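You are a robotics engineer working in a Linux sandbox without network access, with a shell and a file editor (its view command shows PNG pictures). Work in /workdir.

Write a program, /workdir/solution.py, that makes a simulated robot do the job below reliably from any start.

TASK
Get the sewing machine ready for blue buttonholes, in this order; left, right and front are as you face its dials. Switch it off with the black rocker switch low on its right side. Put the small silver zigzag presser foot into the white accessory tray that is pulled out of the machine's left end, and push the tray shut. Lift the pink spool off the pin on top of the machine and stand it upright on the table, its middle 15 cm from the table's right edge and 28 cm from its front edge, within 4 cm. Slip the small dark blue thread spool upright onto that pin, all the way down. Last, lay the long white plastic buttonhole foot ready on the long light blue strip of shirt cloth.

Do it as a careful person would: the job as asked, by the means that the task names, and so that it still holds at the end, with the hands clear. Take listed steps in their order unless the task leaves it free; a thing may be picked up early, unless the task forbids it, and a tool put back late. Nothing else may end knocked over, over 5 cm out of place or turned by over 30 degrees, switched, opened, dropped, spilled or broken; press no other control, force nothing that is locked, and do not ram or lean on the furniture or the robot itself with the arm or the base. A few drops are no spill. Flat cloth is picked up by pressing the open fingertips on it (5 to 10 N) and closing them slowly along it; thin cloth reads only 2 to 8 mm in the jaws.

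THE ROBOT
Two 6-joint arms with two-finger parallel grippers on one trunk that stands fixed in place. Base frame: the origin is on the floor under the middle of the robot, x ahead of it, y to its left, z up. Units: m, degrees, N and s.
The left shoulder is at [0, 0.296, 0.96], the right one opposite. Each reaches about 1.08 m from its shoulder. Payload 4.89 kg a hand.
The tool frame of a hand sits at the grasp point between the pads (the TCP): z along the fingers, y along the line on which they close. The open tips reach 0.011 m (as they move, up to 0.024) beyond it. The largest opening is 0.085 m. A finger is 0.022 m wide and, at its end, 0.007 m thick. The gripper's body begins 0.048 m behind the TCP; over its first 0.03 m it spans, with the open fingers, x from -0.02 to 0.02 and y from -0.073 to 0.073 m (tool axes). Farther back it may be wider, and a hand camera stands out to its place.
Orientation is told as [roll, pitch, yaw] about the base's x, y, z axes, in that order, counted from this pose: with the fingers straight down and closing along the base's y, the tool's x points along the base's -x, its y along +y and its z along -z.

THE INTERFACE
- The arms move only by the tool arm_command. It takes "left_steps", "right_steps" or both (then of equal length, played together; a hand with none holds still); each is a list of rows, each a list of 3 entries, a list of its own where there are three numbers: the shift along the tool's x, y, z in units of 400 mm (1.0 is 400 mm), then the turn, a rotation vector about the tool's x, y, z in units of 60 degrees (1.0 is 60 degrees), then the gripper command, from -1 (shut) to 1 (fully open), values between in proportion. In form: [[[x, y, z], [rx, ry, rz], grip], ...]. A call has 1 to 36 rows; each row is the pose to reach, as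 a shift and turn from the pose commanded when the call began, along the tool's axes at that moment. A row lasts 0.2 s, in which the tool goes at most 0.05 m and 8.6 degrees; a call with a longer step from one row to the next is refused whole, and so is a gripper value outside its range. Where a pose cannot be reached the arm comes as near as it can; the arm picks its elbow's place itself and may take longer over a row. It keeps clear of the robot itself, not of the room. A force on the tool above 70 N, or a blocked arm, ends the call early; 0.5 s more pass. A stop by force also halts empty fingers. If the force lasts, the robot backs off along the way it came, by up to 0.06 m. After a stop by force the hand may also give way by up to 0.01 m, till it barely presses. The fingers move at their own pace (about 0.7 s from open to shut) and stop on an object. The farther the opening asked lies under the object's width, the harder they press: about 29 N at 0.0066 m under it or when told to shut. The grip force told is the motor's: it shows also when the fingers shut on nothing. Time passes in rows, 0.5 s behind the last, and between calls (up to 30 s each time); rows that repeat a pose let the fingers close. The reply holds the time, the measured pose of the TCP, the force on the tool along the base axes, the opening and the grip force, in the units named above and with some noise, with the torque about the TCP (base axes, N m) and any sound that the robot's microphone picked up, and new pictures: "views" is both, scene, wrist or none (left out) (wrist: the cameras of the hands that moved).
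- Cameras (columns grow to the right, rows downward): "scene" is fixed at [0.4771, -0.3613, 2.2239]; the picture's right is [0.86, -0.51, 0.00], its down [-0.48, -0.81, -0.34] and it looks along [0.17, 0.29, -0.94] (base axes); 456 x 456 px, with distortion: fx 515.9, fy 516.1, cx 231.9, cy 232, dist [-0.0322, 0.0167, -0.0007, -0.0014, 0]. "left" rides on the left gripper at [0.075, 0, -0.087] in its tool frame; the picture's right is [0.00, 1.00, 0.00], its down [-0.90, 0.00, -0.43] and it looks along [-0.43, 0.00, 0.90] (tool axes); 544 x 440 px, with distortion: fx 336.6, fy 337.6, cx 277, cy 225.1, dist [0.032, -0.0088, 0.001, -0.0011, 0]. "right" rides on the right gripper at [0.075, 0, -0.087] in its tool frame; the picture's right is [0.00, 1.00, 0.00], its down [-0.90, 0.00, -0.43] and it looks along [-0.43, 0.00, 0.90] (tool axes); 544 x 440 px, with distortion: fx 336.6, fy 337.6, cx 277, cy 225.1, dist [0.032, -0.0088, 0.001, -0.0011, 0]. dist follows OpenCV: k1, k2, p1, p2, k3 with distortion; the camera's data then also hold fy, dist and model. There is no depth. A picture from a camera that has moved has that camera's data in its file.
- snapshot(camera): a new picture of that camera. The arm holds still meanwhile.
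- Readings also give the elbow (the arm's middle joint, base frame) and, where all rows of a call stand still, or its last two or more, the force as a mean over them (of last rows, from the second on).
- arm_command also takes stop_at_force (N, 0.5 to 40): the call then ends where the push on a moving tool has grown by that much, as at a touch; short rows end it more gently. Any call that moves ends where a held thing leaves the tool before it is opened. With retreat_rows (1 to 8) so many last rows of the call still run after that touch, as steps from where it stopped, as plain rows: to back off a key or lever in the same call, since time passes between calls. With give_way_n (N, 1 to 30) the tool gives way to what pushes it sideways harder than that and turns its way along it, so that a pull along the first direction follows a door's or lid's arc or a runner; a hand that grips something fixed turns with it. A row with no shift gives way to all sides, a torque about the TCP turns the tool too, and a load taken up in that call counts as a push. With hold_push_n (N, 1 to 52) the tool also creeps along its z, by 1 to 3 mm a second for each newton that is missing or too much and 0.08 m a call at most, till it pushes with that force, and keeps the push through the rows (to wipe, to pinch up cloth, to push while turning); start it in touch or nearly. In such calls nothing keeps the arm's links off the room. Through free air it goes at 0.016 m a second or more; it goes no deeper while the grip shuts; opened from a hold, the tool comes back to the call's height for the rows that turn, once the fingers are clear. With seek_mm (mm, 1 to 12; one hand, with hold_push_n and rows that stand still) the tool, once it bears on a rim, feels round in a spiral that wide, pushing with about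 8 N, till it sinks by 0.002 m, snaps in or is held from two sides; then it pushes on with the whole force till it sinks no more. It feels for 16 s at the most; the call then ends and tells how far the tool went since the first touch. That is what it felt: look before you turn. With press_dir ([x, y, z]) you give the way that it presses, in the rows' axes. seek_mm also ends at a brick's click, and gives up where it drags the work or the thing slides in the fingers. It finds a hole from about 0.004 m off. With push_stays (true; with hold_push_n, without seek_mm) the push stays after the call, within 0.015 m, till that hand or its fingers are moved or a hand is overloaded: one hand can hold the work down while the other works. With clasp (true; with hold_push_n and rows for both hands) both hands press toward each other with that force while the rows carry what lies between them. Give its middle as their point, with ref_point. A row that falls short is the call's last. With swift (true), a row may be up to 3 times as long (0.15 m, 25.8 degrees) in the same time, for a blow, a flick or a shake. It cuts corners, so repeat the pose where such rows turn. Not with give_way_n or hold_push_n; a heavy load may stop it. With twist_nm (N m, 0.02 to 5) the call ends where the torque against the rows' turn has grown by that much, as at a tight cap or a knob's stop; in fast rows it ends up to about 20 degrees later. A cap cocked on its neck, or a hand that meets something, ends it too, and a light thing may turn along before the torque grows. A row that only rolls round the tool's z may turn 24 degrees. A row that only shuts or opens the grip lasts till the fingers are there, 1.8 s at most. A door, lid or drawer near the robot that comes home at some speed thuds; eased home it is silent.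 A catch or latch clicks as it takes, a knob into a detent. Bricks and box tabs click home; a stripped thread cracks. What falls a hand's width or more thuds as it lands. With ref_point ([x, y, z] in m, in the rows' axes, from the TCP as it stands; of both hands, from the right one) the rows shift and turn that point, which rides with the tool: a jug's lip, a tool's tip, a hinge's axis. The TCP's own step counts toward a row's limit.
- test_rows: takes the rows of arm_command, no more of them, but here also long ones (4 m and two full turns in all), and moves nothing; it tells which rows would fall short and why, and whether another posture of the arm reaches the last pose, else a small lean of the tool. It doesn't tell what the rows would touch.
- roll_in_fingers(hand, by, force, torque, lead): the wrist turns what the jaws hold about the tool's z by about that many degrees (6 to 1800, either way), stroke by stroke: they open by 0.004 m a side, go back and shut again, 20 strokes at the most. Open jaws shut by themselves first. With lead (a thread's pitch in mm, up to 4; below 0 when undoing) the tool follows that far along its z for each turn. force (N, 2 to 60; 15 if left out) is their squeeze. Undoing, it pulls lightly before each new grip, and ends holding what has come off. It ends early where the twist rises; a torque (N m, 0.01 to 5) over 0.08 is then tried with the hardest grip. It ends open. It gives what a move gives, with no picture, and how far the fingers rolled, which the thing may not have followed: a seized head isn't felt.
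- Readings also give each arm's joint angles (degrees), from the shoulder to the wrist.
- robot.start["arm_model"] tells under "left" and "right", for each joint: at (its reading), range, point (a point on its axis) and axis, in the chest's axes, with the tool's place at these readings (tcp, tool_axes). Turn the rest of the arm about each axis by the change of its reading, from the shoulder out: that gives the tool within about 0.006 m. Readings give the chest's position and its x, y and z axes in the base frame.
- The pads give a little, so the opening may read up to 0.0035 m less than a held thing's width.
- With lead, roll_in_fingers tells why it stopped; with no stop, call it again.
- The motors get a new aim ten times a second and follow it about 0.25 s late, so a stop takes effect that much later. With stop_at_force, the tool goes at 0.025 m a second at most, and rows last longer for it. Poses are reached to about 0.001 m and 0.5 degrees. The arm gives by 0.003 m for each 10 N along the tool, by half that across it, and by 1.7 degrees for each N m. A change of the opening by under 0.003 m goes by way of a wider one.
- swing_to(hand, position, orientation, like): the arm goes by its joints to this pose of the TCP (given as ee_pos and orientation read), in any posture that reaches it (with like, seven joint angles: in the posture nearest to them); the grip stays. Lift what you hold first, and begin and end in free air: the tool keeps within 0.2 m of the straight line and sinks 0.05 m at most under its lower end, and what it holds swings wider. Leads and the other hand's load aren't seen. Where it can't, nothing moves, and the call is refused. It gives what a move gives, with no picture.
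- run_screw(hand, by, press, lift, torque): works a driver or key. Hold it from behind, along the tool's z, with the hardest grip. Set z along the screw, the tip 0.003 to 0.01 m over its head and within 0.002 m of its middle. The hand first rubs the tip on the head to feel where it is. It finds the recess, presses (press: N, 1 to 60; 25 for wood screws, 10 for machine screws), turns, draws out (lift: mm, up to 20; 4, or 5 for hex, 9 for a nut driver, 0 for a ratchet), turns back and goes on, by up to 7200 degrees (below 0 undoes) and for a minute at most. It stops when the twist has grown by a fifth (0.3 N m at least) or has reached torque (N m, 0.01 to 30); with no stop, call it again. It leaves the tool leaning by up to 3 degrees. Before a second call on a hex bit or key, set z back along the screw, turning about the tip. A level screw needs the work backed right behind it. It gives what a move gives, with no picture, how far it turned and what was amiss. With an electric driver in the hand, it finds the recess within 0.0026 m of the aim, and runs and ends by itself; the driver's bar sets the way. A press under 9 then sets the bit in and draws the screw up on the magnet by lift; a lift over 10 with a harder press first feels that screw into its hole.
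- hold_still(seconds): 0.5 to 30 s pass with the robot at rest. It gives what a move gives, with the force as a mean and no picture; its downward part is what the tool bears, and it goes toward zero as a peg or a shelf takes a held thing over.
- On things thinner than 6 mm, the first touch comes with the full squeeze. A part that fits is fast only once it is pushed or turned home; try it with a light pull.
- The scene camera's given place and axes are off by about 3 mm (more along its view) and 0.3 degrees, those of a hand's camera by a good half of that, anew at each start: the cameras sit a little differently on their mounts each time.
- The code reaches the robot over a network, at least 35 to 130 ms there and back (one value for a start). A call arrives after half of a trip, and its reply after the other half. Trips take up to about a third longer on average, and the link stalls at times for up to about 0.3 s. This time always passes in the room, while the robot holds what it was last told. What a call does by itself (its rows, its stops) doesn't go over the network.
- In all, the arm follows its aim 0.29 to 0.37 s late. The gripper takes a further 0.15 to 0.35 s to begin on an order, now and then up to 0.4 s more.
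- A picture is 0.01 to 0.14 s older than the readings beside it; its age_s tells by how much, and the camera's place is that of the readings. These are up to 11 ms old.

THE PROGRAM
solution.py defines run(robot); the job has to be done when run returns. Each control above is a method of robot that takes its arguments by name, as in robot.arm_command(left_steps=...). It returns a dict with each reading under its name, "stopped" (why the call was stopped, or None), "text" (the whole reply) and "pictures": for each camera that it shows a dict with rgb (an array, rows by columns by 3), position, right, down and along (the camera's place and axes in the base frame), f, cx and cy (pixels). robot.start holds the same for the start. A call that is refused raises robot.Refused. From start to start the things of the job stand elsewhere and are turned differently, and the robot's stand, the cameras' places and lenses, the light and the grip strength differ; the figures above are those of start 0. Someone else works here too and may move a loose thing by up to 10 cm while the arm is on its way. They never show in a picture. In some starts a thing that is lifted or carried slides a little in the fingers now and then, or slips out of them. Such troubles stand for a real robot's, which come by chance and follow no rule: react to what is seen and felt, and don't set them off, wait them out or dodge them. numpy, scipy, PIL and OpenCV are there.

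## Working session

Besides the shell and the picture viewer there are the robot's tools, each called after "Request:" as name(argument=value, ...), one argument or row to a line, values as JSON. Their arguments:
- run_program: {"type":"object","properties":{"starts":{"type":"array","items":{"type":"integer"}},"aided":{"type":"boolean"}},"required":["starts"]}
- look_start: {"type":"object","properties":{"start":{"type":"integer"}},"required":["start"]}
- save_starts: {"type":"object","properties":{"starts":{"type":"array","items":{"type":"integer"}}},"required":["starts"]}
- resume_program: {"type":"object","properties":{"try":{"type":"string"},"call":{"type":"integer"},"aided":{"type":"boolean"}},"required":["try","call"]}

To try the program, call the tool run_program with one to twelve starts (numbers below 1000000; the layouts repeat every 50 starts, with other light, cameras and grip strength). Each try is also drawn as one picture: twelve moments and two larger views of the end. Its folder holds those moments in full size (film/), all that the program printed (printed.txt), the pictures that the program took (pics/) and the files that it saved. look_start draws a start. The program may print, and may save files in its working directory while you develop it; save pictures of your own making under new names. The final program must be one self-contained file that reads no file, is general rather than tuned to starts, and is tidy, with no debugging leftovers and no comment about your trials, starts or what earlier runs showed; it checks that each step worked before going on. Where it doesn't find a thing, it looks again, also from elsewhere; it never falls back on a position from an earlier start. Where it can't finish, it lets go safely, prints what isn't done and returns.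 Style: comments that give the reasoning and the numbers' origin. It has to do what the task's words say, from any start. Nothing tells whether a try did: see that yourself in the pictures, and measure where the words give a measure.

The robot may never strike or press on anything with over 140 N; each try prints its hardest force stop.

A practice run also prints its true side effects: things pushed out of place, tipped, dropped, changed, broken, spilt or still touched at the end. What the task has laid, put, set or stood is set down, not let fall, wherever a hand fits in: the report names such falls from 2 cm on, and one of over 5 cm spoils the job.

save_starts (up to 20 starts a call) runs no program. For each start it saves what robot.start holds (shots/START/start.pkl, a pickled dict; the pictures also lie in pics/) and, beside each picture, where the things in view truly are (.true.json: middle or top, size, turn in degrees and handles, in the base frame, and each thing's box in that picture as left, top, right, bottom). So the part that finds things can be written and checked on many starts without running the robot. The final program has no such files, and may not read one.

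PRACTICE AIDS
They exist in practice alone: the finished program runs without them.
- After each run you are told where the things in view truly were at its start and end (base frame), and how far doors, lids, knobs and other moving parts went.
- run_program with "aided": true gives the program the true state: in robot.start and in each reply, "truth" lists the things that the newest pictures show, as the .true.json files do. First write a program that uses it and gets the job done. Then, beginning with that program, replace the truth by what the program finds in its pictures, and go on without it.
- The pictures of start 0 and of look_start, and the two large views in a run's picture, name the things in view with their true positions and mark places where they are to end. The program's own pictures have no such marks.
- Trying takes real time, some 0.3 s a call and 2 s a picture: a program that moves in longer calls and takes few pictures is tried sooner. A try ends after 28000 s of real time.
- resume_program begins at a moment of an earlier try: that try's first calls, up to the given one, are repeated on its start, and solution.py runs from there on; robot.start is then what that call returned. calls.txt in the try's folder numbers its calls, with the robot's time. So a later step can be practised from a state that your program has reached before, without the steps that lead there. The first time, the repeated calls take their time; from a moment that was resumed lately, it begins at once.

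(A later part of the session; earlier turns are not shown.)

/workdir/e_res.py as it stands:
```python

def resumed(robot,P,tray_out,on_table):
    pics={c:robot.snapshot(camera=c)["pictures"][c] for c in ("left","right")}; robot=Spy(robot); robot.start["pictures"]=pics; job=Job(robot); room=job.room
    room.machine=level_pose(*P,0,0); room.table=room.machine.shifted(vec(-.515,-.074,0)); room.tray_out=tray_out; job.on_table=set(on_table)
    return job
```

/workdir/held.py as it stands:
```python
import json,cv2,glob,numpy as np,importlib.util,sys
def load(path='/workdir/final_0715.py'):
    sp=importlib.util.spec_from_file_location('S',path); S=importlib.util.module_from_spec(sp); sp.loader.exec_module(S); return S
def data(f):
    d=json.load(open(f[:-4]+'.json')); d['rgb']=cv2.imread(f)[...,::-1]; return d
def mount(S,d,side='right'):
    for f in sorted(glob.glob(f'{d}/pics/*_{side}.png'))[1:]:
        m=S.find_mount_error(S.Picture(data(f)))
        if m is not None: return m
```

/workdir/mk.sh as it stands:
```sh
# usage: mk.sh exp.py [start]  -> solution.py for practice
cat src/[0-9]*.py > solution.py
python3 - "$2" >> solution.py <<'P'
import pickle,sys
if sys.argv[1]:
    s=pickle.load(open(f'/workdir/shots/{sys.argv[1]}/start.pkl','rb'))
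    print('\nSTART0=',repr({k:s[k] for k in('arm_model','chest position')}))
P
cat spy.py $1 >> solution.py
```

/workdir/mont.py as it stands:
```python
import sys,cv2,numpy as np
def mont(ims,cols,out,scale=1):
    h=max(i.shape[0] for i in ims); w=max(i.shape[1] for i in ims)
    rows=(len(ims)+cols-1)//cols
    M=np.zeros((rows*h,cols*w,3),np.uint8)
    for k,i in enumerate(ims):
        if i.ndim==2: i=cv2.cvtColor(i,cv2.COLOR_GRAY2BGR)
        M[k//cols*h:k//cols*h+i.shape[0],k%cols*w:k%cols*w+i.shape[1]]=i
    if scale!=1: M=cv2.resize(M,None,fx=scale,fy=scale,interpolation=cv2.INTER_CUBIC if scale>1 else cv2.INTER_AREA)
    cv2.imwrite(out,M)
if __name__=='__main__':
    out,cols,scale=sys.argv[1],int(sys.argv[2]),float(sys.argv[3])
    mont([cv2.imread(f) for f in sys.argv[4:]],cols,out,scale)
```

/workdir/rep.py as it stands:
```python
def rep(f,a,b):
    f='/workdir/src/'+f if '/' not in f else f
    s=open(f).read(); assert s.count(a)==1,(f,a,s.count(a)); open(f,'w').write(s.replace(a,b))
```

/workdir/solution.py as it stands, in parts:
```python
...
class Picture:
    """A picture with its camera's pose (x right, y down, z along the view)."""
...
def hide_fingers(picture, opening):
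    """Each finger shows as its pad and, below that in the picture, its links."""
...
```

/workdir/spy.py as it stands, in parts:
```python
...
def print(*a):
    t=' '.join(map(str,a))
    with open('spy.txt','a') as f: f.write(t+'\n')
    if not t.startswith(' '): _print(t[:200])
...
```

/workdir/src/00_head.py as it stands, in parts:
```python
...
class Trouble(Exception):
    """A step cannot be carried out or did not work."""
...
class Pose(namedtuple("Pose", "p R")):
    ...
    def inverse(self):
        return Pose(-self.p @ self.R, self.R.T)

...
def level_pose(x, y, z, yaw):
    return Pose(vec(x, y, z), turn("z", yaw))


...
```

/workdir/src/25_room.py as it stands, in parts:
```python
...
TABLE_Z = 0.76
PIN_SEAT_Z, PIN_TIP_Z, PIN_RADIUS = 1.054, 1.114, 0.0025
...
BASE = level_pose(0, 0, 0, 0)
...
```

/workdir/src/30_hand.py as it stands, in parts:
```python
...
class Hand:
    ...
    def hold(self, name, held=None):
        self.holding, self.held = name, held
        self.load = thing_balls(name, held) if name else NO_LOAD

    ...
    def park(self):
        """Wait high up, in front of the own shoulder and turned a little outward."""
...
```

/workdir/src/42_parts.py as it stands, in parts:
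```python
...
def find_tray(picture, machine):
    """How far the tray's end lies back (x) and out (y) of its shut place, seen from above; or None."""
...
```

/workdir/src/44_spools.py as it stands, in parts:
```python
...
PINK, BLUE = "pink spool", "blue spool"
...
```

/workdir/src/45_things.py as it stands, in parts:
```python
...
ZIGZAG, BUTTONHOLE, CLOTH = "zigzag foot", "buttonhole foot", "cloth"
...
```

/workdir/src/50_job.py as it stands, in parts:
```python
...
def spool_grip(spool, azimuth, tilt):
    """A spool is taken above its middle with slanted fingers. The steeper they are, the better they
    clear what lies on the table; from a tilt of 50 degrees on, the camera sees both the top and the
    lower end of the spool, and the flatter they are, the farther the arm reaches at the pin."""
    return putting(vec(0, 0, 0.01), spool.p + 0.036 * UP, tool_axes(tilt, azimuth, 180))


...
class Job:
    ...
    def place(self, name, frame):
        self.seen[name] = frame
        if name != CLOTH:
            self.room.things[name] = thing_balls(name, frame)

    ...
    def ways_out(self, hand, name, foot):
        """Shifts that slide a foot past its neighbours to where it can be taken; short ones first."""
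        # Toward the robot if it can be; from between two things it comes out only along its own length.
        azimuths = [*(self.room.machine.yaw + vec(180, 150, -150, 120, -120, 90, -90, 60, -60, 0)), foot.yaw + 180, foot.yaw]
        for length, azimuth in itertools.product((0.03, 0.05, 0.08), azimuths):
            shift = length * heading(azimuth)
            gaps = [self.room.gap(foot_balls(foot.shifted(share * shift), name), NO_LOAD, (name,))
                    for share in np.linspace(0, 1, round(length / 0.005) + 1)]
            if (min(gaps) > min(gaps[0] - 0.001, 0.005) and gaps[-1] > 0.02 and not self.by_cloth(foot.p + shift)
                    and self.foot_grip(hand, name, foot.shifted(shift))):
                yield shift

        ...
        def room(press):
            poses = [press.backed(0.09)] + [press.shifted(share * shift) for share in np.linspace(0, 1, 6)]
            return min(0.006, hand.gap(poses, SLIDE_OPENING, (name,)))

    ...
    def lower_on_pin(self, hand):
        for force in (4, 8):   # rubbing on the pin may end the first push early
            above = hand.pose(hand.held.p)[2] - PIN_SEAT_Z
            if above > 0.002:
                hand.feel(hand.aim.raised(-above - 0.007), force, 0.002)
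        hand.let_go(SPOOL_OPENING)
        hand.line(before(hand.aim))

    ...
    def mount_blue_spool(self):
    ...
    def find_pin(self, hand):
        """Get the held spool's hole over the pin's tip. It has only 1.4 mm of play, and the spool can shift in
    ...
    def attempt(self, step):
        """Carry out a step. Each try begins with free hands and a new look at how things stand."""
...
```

```bash
cd /workdir && f=$(ls -d runs/*_start172 | tail -1)/spy.txt; echo $f; sed 's/  */ /g' $f | grep -v snapshot | sed 's/blue.*clot/clot/' | cut -c1-150 | sed -n 11,52p
```

```text
runs/048_start172/spy.txt
Trouble: the fingertips met something beside the zigzag foot.
 13 96.1 l 4 [0.6994, 0.1762, 0.866] [0.1, -0.1, 105.0] F [1.3, -0.1, 0.0] w 0.0298 rise
 15 99.0 l 10 [0.8314, 0.2914, 0.9296] [0.0, 19.7, 105.1] F [0.5, 1.0, 0.3] w 0.0298 foot_in_tray
 16 100.6 l 1 [0.8314, 0.2911, 0.9298] [0.0, 19.7, 105.1] F [0.4, 0.0, 0.7] w 0.0852 foot_in_tray
 = bin_change 0.0 0.0s
 19 103.1 l 7 [0.7091, 0.1994, 0.9515] [0.0, 20.0, 75.0] F [0.5, 0.1, 0.3] w 0.0852 find
 = note clot -? | zigz [0.701 0.17 ] err [-1.4 -1. ] tilt 180 -0 0.9s
 22 109.6 l 22 [0.6969, 0.1962, 0.8679] [-5.1, -28.9, -66.0] F [0.3, 0.7, -0.6] w 0.0852 slide_clear
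 23 110.6 l 2 [0.6943, 0.1956, 0.8646] [0.1, -30.0, -75.4] F [0.6, 0.1, 0.5] w 0.0852 slide_clear
 = note clot -? | zigz -? 0.8s
 26 116.3 l 19 [0.6701, 0.1705, 0.9521] [0.0, 20.0, -180.0] F [-1.2, 0.0, 0.0] w 0.0852 find
 = note clot -? | zigz [0.701 0.17 ] err [-0.6 -0.6] tilt 180 -1 0.9s
 29 122.0 l 19 [0.6938, 0.1959, 0.8655] [-0.2, -29.7, -75.2] F [0.3, -0.2, 0.4] w 0.0852 look_again
 30 123.6 l 1 [0.6939, 0.196, 0.8654] [0.1, -30.0, -75.4] F [-0.6, -0.1, -0.2] w 0.0044 slide_clear
 31 125.0 l 4 [0.7043, 0.1525, 0.8009] [0.1, -30.0, -75.4] F [0.0, -0.5, -0.1] w 0.0044 slide_clear
 32 129.1 l 23 stop=2.5 [0.7057, 0.1524, 0.7864] [0.0, -30.0, -75.4] F [0.0, -0.2, 0.4] w 0.0044 TOUCH slide_clear
 33 134.1 l 22 hold=3 [0.6853, 0.2302, 0.7867] [-0.3, -30.0, -75.6] F [0.0, -1.2, 4.4] w 0.0032 slide_clear
 34 135.1 l 2 [0.685, 0.2304, 0.7883] [-0.2, -29.9, -75.6] F [-0.2, -0.1, 0.2] w 0.004 slide_clear
 35 136.2 l 1 [0.6852, 0.2304, 0.7894] [-0.2, -29.9, -75.7] F [0.0, -0.4, 0.4] w 0.01 slide_clear
 36 137.8 l 5 [0.6743, 0.2739, 0.8672] [-0.1, -29.9, -75.6] F [0.4, -0.6, 0.0] w 0.01 slide_clear
 37 139.4 l 1 [0.6742, 0.2739, 0.8671] [-0.1, -29.9, -75.6] F [1.2, -0.2, 0.0] w 0.0852 find
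 39 143.5 l 15 [0.6543, 0.2322, 0.9516] [-0.1, 20.1, -150.0] F [-0.4, -0.7, 0.3] w 0.0852 find
 = note clot -? | zigz [0.685 0.247] err [ 1.6 -0. ] tilt 180 -1 1.1s
 42 150.2 l 22 [0.6733, 0.2423, 0.8947] [5.5, -6.9, -6.7] F [0.0, 0.0, 0.0] w 0.0852 take_foot
 43 154.2 l 17 [0.6835, 0.2512, 0.8535] [-0.1, 0.0, 103.2] F [0.5, -0.6, -0.8] w 0.0852 take_foot
 = note clot -? | zigz [0.683 0.248] err [0.2 0.8] tilt 180 0 1.0s
 45 156.8 l 1 [0.6835, 0.2512, 0.8536] [0.0, 0.0, 103.1] F [0.3, -0.4, 0.2] w 0.0301 take_foot
 46 158.1 l 3 [0.6816, 0.253, 0.7985] [0.0, 0.0, 104.4] F [1.2, 0.2, 0.6] w 0.0301 take_foot
 47 161.1 l 16 stop=2.5 [0.6821, 0.2527, 0.7835] [0.0, 0.0, 104.6] F [0.4, -0.8, 0.1] w 0.0301 TOUCH take_foot
 48 162.9 l 1 [0.682, 0.2525, 0.7842] [0.0, 0.0, 104.6] F [0.1, -0.2, 2.6] w 0.0159 take_foot
 49 163.9 l 1 [0.6821, 0.2526, 0.7842] [0.0, 0.0, 104.6] F [-0.3, -0.4, 2.8] w 0.0159 take_foot
 50 165.0 l 2 [0.6821, 0.2526, 0.8016] [0.0, 0.0, 104.6] F [-0.5, -0.6, -0.3] w 0.0159 stow_zigzag_foot
 51 168.1 l 10 [0.7085, 0.2382, 0.8019] [0.1, 0.0, 52.3] F [-0.2, 0.2, -0.7] w 0.0159 stow_zigzag_foot
 52 170.7 l 10 [0.7352, 0.2237, 0.8017] [-0.2, 0.0, 0.2] F [0.3, 0.9, -0.7] w 0.0159 stow_zigzag_foot
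 53 172.3 l 5 [0.7352, 0.224, 0.8826] [-0.2, 0.0, -0.3] F [-0.4, -0.2, -1.2] w 0.0159 stow_zigzag_foot
 54 173.9 l 5 [0.8344, 0.2248, 0.8839] [0.2, -0.1, -0.3] F [0.2, 1.0, 0.4] w 0.0159 stow_zigzag_foot
 55 174.9 l 2 [0.8381, 0.225, 0.8456] [0.2, -0.2, -0.2] F [-0.4, 0.3, 0.3] w 0.0159 stow_zigzag_foot
 56 175.9 l 2 [0.8349, 0.2255, 0.846] [0.2, -0.2, -0.2] F [-0.4, -0.3, 0.0] w 0.0159 stow_zigzag_foot
 57 179.1 l 22 stop=3 [0.835, 0.2245, 0.8248] [-0.1, 0.3, 0.2] F [0.1, -2.3, -0.1] w 0.0159 TOUCH stow_zigzag_foot
 58 180.2 l 2 [0.8349, 0.2254, 0.8267] [-0.2, 0.3, 0.3] F [0.3, 0.1, -0.6] w 0.0159 stow_zigzag_foot
 59 181.4 l 1 [0.8349, 0.2251, 0.8273] [0.0, 0.2, 0.3] F [-0.5, -0.9, 1.4] w 0.0221 stow_zigzag_foot
 60 182.8 l 4 [0.8348, 0.2251, 0.8926] [0.2, -0.2, -0.2] F [-0.1, 0.5, -0.3] w 0.0221 stow_zigzag_foot
```

```bash
cd /workdir && python3 - <<'E'
from rep import rep
rep('50_job.py','itertools.product((0.03, 0.05, 0.08), azimuths)','itertools.product((0.03, 0.045, 0.06, 0.08), azimuths)')
E
cat e_res.py > e169.py; cat >> e169.py <<'E'
def run(robot):
    job=resumed(robot,(.77,-.126),0,(PINK,BUTTONHOLE,BLUE,CLOTH)); hand=job.right; job.room.pin_radius=PIN_RADIUS
    job.place(CLOTH,level_pose(.332,.015,TABLE_Z,90)); job.place(PINK,level_pose(.543,-.072,TABLE_Z,0)); job.place(BUTTONHOLE,level_pose(.556,.037,TABLE_Z,53))
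    job.seen[BLUE]=level_pose(.414,-.059,TABLE_Z,0)
    first=[True]
    def step():
        if first and hand.opening<.035:
            first.clear(); job.spool_hand,job.spool_tilt=hand,52; hand.grip=-1; hand.hold(BLUE,spool_grip(BASE,0,52).inverse())
            job.find_pin(hand); job.lower_on_pin(hand)
        job.mount_blue_spool()
    job.attempt(step); job.right.park(); print('done',job.spool_tilt)
E
sh mk.sh e169.py 169
```

```text
(no output)
```

Request:
resume_program(
  try="038_start169",
  call=131,
  aided=true,
)

```text
start 169: the program ran to its end; ended at 313 s after 56 calls; force stops 0; side effects: none; picture: runs/049_start169/film.png
truly, at the start (base frame, m): power switch middle [0.724, -0.199, 0.818], turned to 12.0 degrees (shut -12.0, open 12.0); zigzag presser foot middle [0.482, 0.107, 0.763], turned -32.0 degrees; accessory tray middle [0.721, 0.204, 0.812], slid to 0.1 (shut 0.0, open 0.1); thread spool middle [0.77, -0.126, 1.081], turned -59.0 degrees; table right end top [0.585, -0.01, 0.76], turned -90.0 degrees; thread spool middle [0.414, -0.059, 0.787], turned 134.0 degrees; spool pin top [0.77, -0.126, 1.054], turned -90.0 degrees; white buttonhole foot middle [0.556, 0.037, 0.764], turned 143.0 degrees; shirt placket strip middle [0.332, 0.015, 0.761]; thread tension dial middle [0.684, 0.013, 1.008], turned to -0.0 degrees (shut -50.0, open 50.0)
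truly, at the end (base frame, m): accessory tray middle [0.721, 0.104, 0.812], slid to 0.0 (shut 0.0, open 0.1); thread spool middle [0.543, -0.072, 0.787], turned -60.0 degrees; table right end top [0.585, -0.01, 0.76], turned -90.0 degrees; thread spool middle [0.769, -0.126, 1.081], turned 86.0 degrees; spool pin top [0.77, -0.126, 1.054], turned -90.0 degrees; white buttonhole foot middle [0.556, 0.037, 0.764], turned 143.0 degrees; shirt placket strip middle [0.332, 0.015, 0.761]; winder spindle middle [0.726, -0.156, 1.06], turned to -0.0 degrees (shut 0.0, open 360.0); stitch dial middle [0.681, -0.146, 1.0], turned to -60.0 degrees (shut -100.0, open 100.0); bobbin winder middle [0.726, -0.149, 1.056], slid to 0.0 (shut 0.0, open 0.01); hand wheel middle [0.747, -0.209, 0.998], turned to 0.0 degrees (shut 0.0, open 360.0)
truly, parts that move: power switch turns from -12 (shut) to 12 (open) degrees: 12 at the start, 12 to 12 on the way, 12 at the end; accessory tray slides from 0 (shut) to 100 (open) mm: 100 at the start, 0 to 100 on the way, 0 at the end; thread tension dial turns from -50 (shut) to 50 (open) degrees: -0 at the start, -0 to -0 on the way, -0 at the end; bobbin winder slides from 0 (shut) to 10 (open) mm: 0 at the start, 0 to 0 on the way, 0 at the end; stitch dial turns from -100 (shut) to 100 (open) degrees: -60 at the start, -60 to -60 on the way, -60 at the end; hand wheel turns from 0 (shut) to 360 (open) degrees: 0 at the start, 0 to 0 on the way, 0 at the end; thread take-up lever turns from 0 (shut) to 48 (open) degrees: 0 at the start, 0 to 0 on the way, 0 at the end; stitch length dial turns from -90 (shut) to 90 (open) degrees: 45 at the start, 45 to 45 on the way, 45 at the end
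Trouble: the blue spool is not to be made out in the fingers.
done 56
```

Request:
resume_program(
  try="038_start169",
  call=157,
  aided=true,
)

```text
start 169: the program crashed; ended at 1022 s after 464 calls; force stops 0; side effects: none; picture: runs/050_start169/film.png
truly, at the start (base frame, m): power switch middle [0.724, -0.199, 0.818], turned to 12.0 degrees (shut -12.0, open 12.0); zigzag presser foot middle [0.482, 0.107, 0.763], turned -32.0 degrees; accessory tray middle [0.721, 0.204, 0.812], slid to 0.1 (shut 0.0, open 0.1); thread spool middle [0.77, -0.126, 1.081], turned -59.0 degrees; table right end top [0.585, -0.01, 0.76], turned -90.0 degrees; thread spool middle [0.414, -0.059, 0.787], turned 134.0 degrees; spool pin top [0.77, -0.126, 1.054], turned -90.0 degrees; white buttonhole foot middle [0.556, 0.037, 0.764], turned 143.0 degrees; shirt placket strip middle [0.332, 0.015, 0.761]; thread tension dial middle [0.684, 0.013, 1.008], turned to -0.0 degrees (shut -50.0, open 50.0)
truly, at the end (base frame, m): accessory tray middle [0.721, 0.104, 0.812], slid to 0.0 (shut 0.0, open 0.1); thread spool middle [0.543, -0.072, 0.787], turned -60.0 degrees; table right end top [0.585, -0.01, 0.76], turned -90.0 degrees; thread spool middle [0.748, -0.149, 1.08], turned 51.0 degrees; spool pin top [0.77, -0.126, 1.054], turned -90.0 degrees; white buttonhole foot middle [0.556, 0.037, 0.764], turned 143.0 degrees; shirt placket strip middle [0.332, 0.015, 0.761]; cloth offcut middle [0.589, 0.568, 0.761]; cotton sample piece middle [0.62, 0.382, 0.76]; small button middle [0.56, 0.278, 0.761], turned -27.0 degrees; lint brush middle [0.549, 0.658, 0.763], turned -78.0 degrees; tailors chalk middle [0.669, 0.522, 0.763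], turned -64.0 degrees; thimble middle [0.63, 0.665, 0.771], turned -90.0 degrees; large button middle [0.665, 0.285, 0.761], turned -77.0 degrees; small button middle [0.741, 0.565, 0.765], turned -11.0 degrees; large button middle [0.744, 0.601, 0.765], turned -55.0 degrees
truly, parts that move: power switch turns from -12 (shut) to 12 (open) degrees: 12 at the start, 12 to 12 on the way, 12 at the end; accessory tray slides from 0 (shut) to 100 (open) mm: 100 at the start, 0 to 100 on the way, 0 at the end; thread tension dial turns from -50 (shut) to 50 (open) degrees: -0 at the start, -0 to -0 on the way, -0 at the end; winder spindle turns from 0 (shut) to 360 (open) degrees: -0 at the start, -0 to -0 on the way, 0 at the end; bobbin winder slides from 0 (shut) to 10 (open) mm: 0 at the start, 0 to 0 on the way, 0 at the end; hand wheel turns from 0 (shut) to 360 (open) degrees: 0 at the start, 0 to 0 on the way, 0 at the end; stitch dial turns from -100 (shut) to 100 (open) degrees: -60 at the start, -60 to -60 on the way, -60 at the end; stitch length dial turns from -90 (shut) to 90 (open) degrees: 45 at the start, 45 to 45 on the way, 45 at the end
Trouble: the blue spool is nowhere to be seen on the table.
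Trouble: the blue spool is nowhere to be seen on the table.
Trouble: the blue spool is nowhere to be seen on the table.
Trouble: the blue spool is nowhere to be seen on the table.
Trouble: the blue spool is nowhere to be seen on the table.
Trouble: the blue spool is nowhere to be seen on the table.
Trouble: the blue spool is nowhere to be seen on the table.
Trouble: the blue spool is nowhere to be seen on the table.
Traceback (most recent call last):
  File "solution.py", line 2356, in run
    job.attempt(step); job.right.park(); print('done',job.spool_tilt)
    ~~~~~~~~~~~^^^^^^
  File "solution.py", line 2214, in attempt
    return step()
  File "solution.py", line 2355, in step
    job.mount_blue_spool()
    ~~~~~~~~~~~~~~~~~~~~^^
  File "solution.py", line 2144, in mount_blue_spool
    self.take_spool(self.use(hand), BLUE)
    ~~~~~~~~~~~~~~~^^^^^^^^^^^^^^^^^^^^^^
  File "solution.py", line 1877, in take_spool
    spool = spool or self.find(hand, name)
                     ~~~~~~~~~^^^^^^^^^^^^
  File "solution.py", line 1523, in find
    raise Trouble(f"the {name} is nowhere to be seen on the table")
<run_path>.Trouble: the blue spool is nowhere to be seen on the table
```

```bash
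cd /workdir && python3 - <<'E'
from rep import rep
rep('50_job.py','''                break
        raise Trouble(f"the {name} is nowhere to be seen on the table")
''','''                break
        self.fallen.add(name)
        raise Trouble(f"the {name} is nowhere to be seen on the table")
''')
E
sh mk.sh e169.py 169; grep "fit_held\|TOUCH\|seek" runs/049_start169/spy.txt | sed 's/  */ /g' | cut -c1-150
```

```text
 = fit_held_spool None 0.1s
 = fit_held_spool None 0.1s
 = fit_held_spool P[0.4256, -0.1186, 0.7719] yaw 129.9 lean [0.6, -0.4] 0.1s
 9 234.5 r 19 stop=2.5 [0.4305, -0.1264, 0.805] [1.1, 51.3, -49.2] F [-0.1, -0.2, 1.1] w 0.0279 TOUCH stand_spool
 = fit_held_spool P[0.7696, -0.1255, 1.1211] yaw -70.0 lean [-1.5, -1.0] 0.1s
 44 299.2 r 28 stop=4 [0.7658, -0.1297, 1.0975] [0.2, 54.4, -139.7] F [0.7, 0.1, 0.8] w 0.0279 TOUCH lower_on_pin
```

Request:
resume_program(
  try="038_start169",
  call=157,
  aided=true,
)

```text
start 169: the program ran to its end; ended at 514 s after 142 calls; force stops 0; side effects: none; picture: runs/051_start169/film.png
truly, at the start (base frame, m): power switch middle [0.724, -0.199, 0.818], turned to 12.0 degrees (shut -12.0, open 12.0); zigzag presser foot middle [0.482, 0.107, 0.763], turned -32.0 degrees; accessory tray middle [0.721, 0.204, 0.812], slid to 0.1 (shut 0.0, open 0.1); thread spool middle [0.77, -0.126, 1.081], turned -59.0 degrees; table right end top [0.585, -0.01, 0.76], turned -90.0 degrees; thread spool middle [0.414, -0.059, 0.787], turned 134.0 degrees; spool pin top [0.77, -0.126, 1.054], turned -90.0 degrees; white buttonhole foot middle [0.556, 0.037, 0.764], turned 143.0 degrees; shirt placket strip middle [0.332, 0.015, 0.761]; thread tension dial middle [0.684, 0.013, 1.008],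 turned to -0.0 degrees (shut -50.0, open 50.0)
truly, at the end (base frame, m): accessory tray middle [0.721, 0.104, 0.812], slid to 0.0 (shut 0.0, open 0.1); thread spool middle [0.543, -0.072, 0.787], turned -60.0 degrees; table right end top [0.585, -0.01, 0.76], turned -90.0 degrees; thread spool middle [0.769, -0.126, 1.081], turned -13.0 degrees; spool pin top [0.77, -0.126, 1.054], turned -90.0 degrees; white buttonhole foot middle [0.556, 0.037, 0.764], turned 143.0 degrees; shirt placket strip middle [0.332, 0.015, 0.761]; winder spindle middle [0.726, -0.156, 1.06], turned to 0.0 degrees (shut 0.0, open 360.0); stitch dial middle [0.681, -0.146, 1.0], turned to -60.0 degrees (shut -100.0, open 100.0); bobbin winder middle [0.726, -0.149, 1.056], slid to 0.0 (shut 0.0, open 0.01); hand wheel middle [0.747, -0.209, 0.998], turned to 0.0 degrees (shut 0.0, open 360.0)
truly, parts that move: power switch turns from -12 (shut) to 12 (open) degrees: 12 at the start, -12 to 12 on the way, -12 at the end; accessory tray slides from 0 (shut) to 100 (open) mm: 100 at the start, 0 to 100 on the way, 0 at the end; thread tension dial turns from -50 (shut) to 50 (open) degrees: -0 at the start, -0 to -0 on the way, -0 at the end; winder spindle turns from 0 (shut) to 360 (open) degrees: 0 at the start, 0 to 0 on the way, 0 at the end; bobbin winder slides from 0 (shut) to 10 (open) mm: 0 at the start, 0 to 0 on the way, 0 at the end; stitch dial turns from -100 (shut) to 100 (open) degrees: -60 at the start, -60 to -60 on the way, -60 at the end; hand wheel turns from 0 (shut) to 360 (open) degrees: 0 at the start, 0 to 0 on the way, 0 at the end; thread take-up lever turns from 0 (shut) to 48 (open) degrees: 0 at the start, 0 to 0 on the way, 0 at the end
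Trouble: the blue spool is nowhere to be seen on the table.
Trouble: the blue spool is not where it was seen.
done 52
```

```bash
cd /workdir && cp final_0715.py solution.py; f=runs/051_start169/spy.txt; sed 's/  */ /g' $f | grep -B9 -A16 "not where it was" | cut -c1-130 | grep -v "^ [0-9]* snapshot" | tail -20; python3 - <<'E'
from held import *
from mont import mont
S=load(); d='runs/038_start181'; m=mount(S,d,'left'); M=S.level_pose(.97,-.126,0,0); ims=[]
fs=sorted(glob.glob(d+'/pics/*_left.png')); print([f[-12:-9] for f in fs])
for f in fs[5:12]:
    p=S.Picture(data(f),m); S.hide_fingers(p,.085); print(f[-12:],p.camera.p.round(3),S.find_tray(p,M)); ims.append(cv2.imread(f))
mont(ims[:6],3,'v/a.png',.8)
E
grep -n "def find_tray" -A22 src/42_parts.py
```

```text
 63 395.3 r 2 [0.7275, -0.1606, 1.1927] [0.0, 52.1, -140.0] F [-0.3, 0.0, -0.4] w 0.0848 spool_on_pin
 66 400.9 r 22 [0.6619, -0.054, 1.2162] [4.5, -20.1, -8.1] F [0.3, -0.2, 0.1] w 0.0848 take_off_machine
 67 402.0 r 2 [0.6546, -0.0511, 1.2209] [0.1, -20.1, 0.0] F [0.7, 0.1, 0.4] w 0.0848 take_off_machine
 70 405.9 r 12 [0.7371, -0.1437, 1.1606] [0.0, -0.2, 61.6] F [0.2, 0.1, -0.2] w 0.0848 grip_from_above
 73 407.9 r 4 [0.7363, -0.1439, 1.211] [-0.1, -0.2, 62.0] F [0.9, 0.5, -0.2] w 0.0848 grip_from_above
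Trouble: the blue spool is not where it was seen.
 76 413.6 r 22 [0.7866, -0.1401, 1.1795] [32.6, 16.9, -73.9] F [0.8, 0.5, -0.1] w 0.0848 spool_on_pin
 77 416.3 r 10 [0.7458, -0.1458, 1.1747] [0.0, 51.9, -139.9] F [1.5, 0.4, -0.9] w 0.0848 spool_on_pin
 78 417.4 r 2 [0.7458, -0.1458, 1.1746] [0.0, 51.9, -139.9] F [0.5, 0.2, -0.7] w 0.0848 spool_on_pin
 80 418.6 r 2 [0.7276, -0.1606, 1.1933] [0.1, 51.9, -139.8] F [0.8, -0.2, 0.9] w 0.0848 spool_on_pin
 83 424.2 r 22 [0.6624, -0.0548, 1.2156] [4.8, -20.0, -8.2] F [-0.9, -0.9, 0.1] w 0.0848 take_off_machine
 84 425.3 r 2 [0.6558, -0.0505, 1.2208] [-0.1, -19.9, -0.2] F [0.7, -0.6, 0.5] w 0.0848 take_off_machine
 87 428.2 r 7 [0.6676, -0.0946, 1.2208] [-0.1, -20.1, 29.9] F [-0.1, 0.6, 0.3] w 0.0848 take_off_machine
 90 431.1 r 6 [0.7467, -0.1493, 1.1865] [0.1, 0.0, 19.9] F [-0.2, 0.4, 0.4] w 0.0848 grip_from_above
 92 432.9 r 1 [0.7466, -0.149, 1.1872] [0.1, 0.0, 19.8] F [-0.7, 0.1, -0.2] w 0.0461 grip_from_above
 93 433.9 r 2 [0.7483, -0.1493, 1.1521] [0.1, 0.0, 19.8] F [0.5, -0.2, 0.7] w 0.0461 grip_from_above
 94 437.0 r 12 stop=2.5 [0.7485, -0.149, 1.1062] [0.1, 0.0, 19.8] F [-1.0, 0.2, 0.7] w 0.0461 grip_from_above
['000', '003', '047', '051', '055', '083', '098', '101', '104', '119', '122', '125', '140', '143', '222', '225', '228', '247', '250']
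083_left.png [0.938 0.204 1.04 ] [0.00018421 0.09881553]
098_left.png [0.926 0.166 1.039] [ 0.00022798 -0.00166595]
101_left.png [0.922 0.168 1.099] [ 0.00016058 -0.00159675]
104_left.png [0.877 0.207 1.139] [-0.00021979  0.00919509]
119_left.png [0.926 0.164 1.04 ] [-4.03932062e-05 -1.94975499e-03]
122_left.png [0.917 0.165 1.098] [ 0.0003513  -0.00172997]
125_left.png [0.864 0.19  1.139] [-0.00010849  0.00568086]
32:def find_tray(picture, machine):
33-    """How far the tray's end lies back (x) and out (y) of its shut place, seen from above; or None."""
34-    def outline(values):
35-        return picture.pixels(machine(np.vstack([TRAY_END_EDGE, TRAY_BACK_EDGE]) + [*values, 0]))
36-
37-    def evidence(out):
38-        samples = outline([0, out])[:len(TRAY_END_EDGE)]
39-        return np.median(step_across(picture.shade, samples, 2) * nearest(picture.free, samples[:, 0]))
40-
41-    out = max(np.arange(-0.01, TRAY_TRAVEL + 0.015, 0.0005), key=evidence)
42-    fit = fit_outline([(picture.shade, 1.0, outline)], [0, out], [0.002, 0.002], [5, 3], 1.5)
43-    return fit.values if fit.support > 0.5 else None
44-
45-
46-def bin_change(before, after, machine):
47-    """The area of the tray's bin (m2) that looks different in two pictures from one place."""
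48-    step = 0.0005
49-    points = machine(grid(np.arange(*BIN_X, step), np.arange(*BIN_Y, step), BIN_FLOOR_Z + 0.01))
50-    a, b = (np.float32(np.log(sample(p.grey, p.pixels(points)) + 8)) for p in (before, after))
51-    # A shift of a pixel is no change: compare with the range of the neighbourhood.
52-    b -= np.median(b - a)
53-    change = np.maximum(b - cv2.dilate(a, disc(2)), cv2.erode(a, disc(2)) - b)
54-    changed = cv2.morphologyEx(np.uint8(change > 0.15), cv2.MORPH_CLOSE, disc(4))
```

View /workdir/v/a.png

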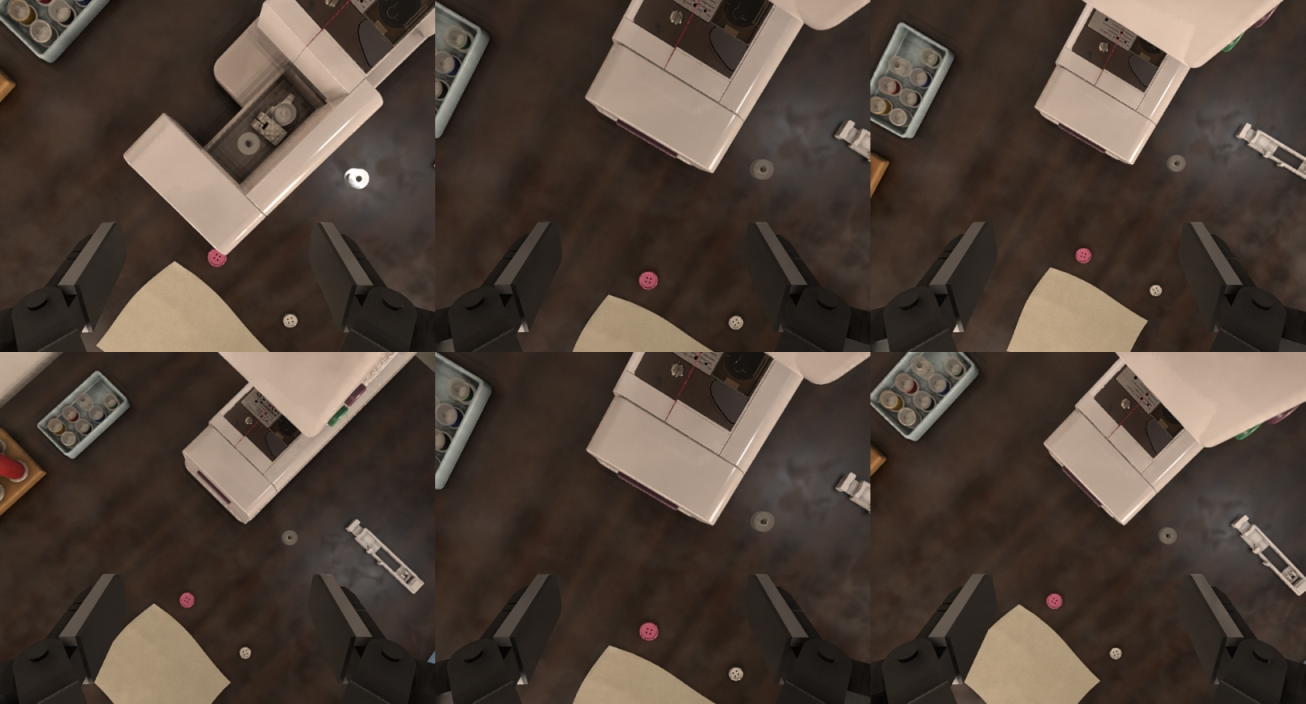

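```bash
cd /workdir; ls; ls src; wc -l src/*.py; md5sum solution.py
```

```text
aided.py
calib.pkl
calib_test.py
dev.py
e0.py
e1.py
e10.py
e11.py
e169.py
e172.py
e2.py
e3.py
e4.py
e5.py
e6.py
e7.py
e8.py
e9.py
e_drag.py
e_none.py
e_res.py
ev.sh
final_0715.py
geo.py
held.py
kin.py
learn.py
mk.sh
mont.py
pics
probe.py
reach.py
rep.py
runlog.py
runs
sets.py
setup.py
short.sh
shots
solution.py
spy.py
src
src_bak_0200
src_bak_0340
src_bak_0510
src_bak_0620
src_bak_1230
start0
t1.py
t10.py
t11.py
t12.py
t13.py
t13b.py
t14.py
t15.py
t16.py
t17.py
t18.py
t2.py
t20.py
t21.py
t22.py
t23.py
t24.py
t25.py
t26.py
t27.py
t28.py
t29.py
t3.py
t30.py
t31.py
t32.py
t33.py
t34.py
t35.py
t36.py
t37.py
t4.py
t5.py
t6.py
t7.py
t8.py
t9.py
tab.py
toes.pkl
truth.py
unused.py
v
zz.py
zz2.py
zz3.py
zz4.py
zz_cand.pkl
00_head.py
10_picture.py
20_arm.py
25_room.py
30_hand.py
40_machine.py
42_parts.py
44_spools.py
45_things.py
50_job.py
   130 src/00_head.py
   154 src/10_picture.py
   120 src/20_arm.py
    86 src/25_room.py
   328 src/30_hand.py
   136 src/40_machine.py
    57 src/42_parts.py
   164 src/44_spools.py
   224 src/45_things.py
   852 src/50_job.py
  2251 total
4f62a803fadd7096cb823962a52ed183  solution.py
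```

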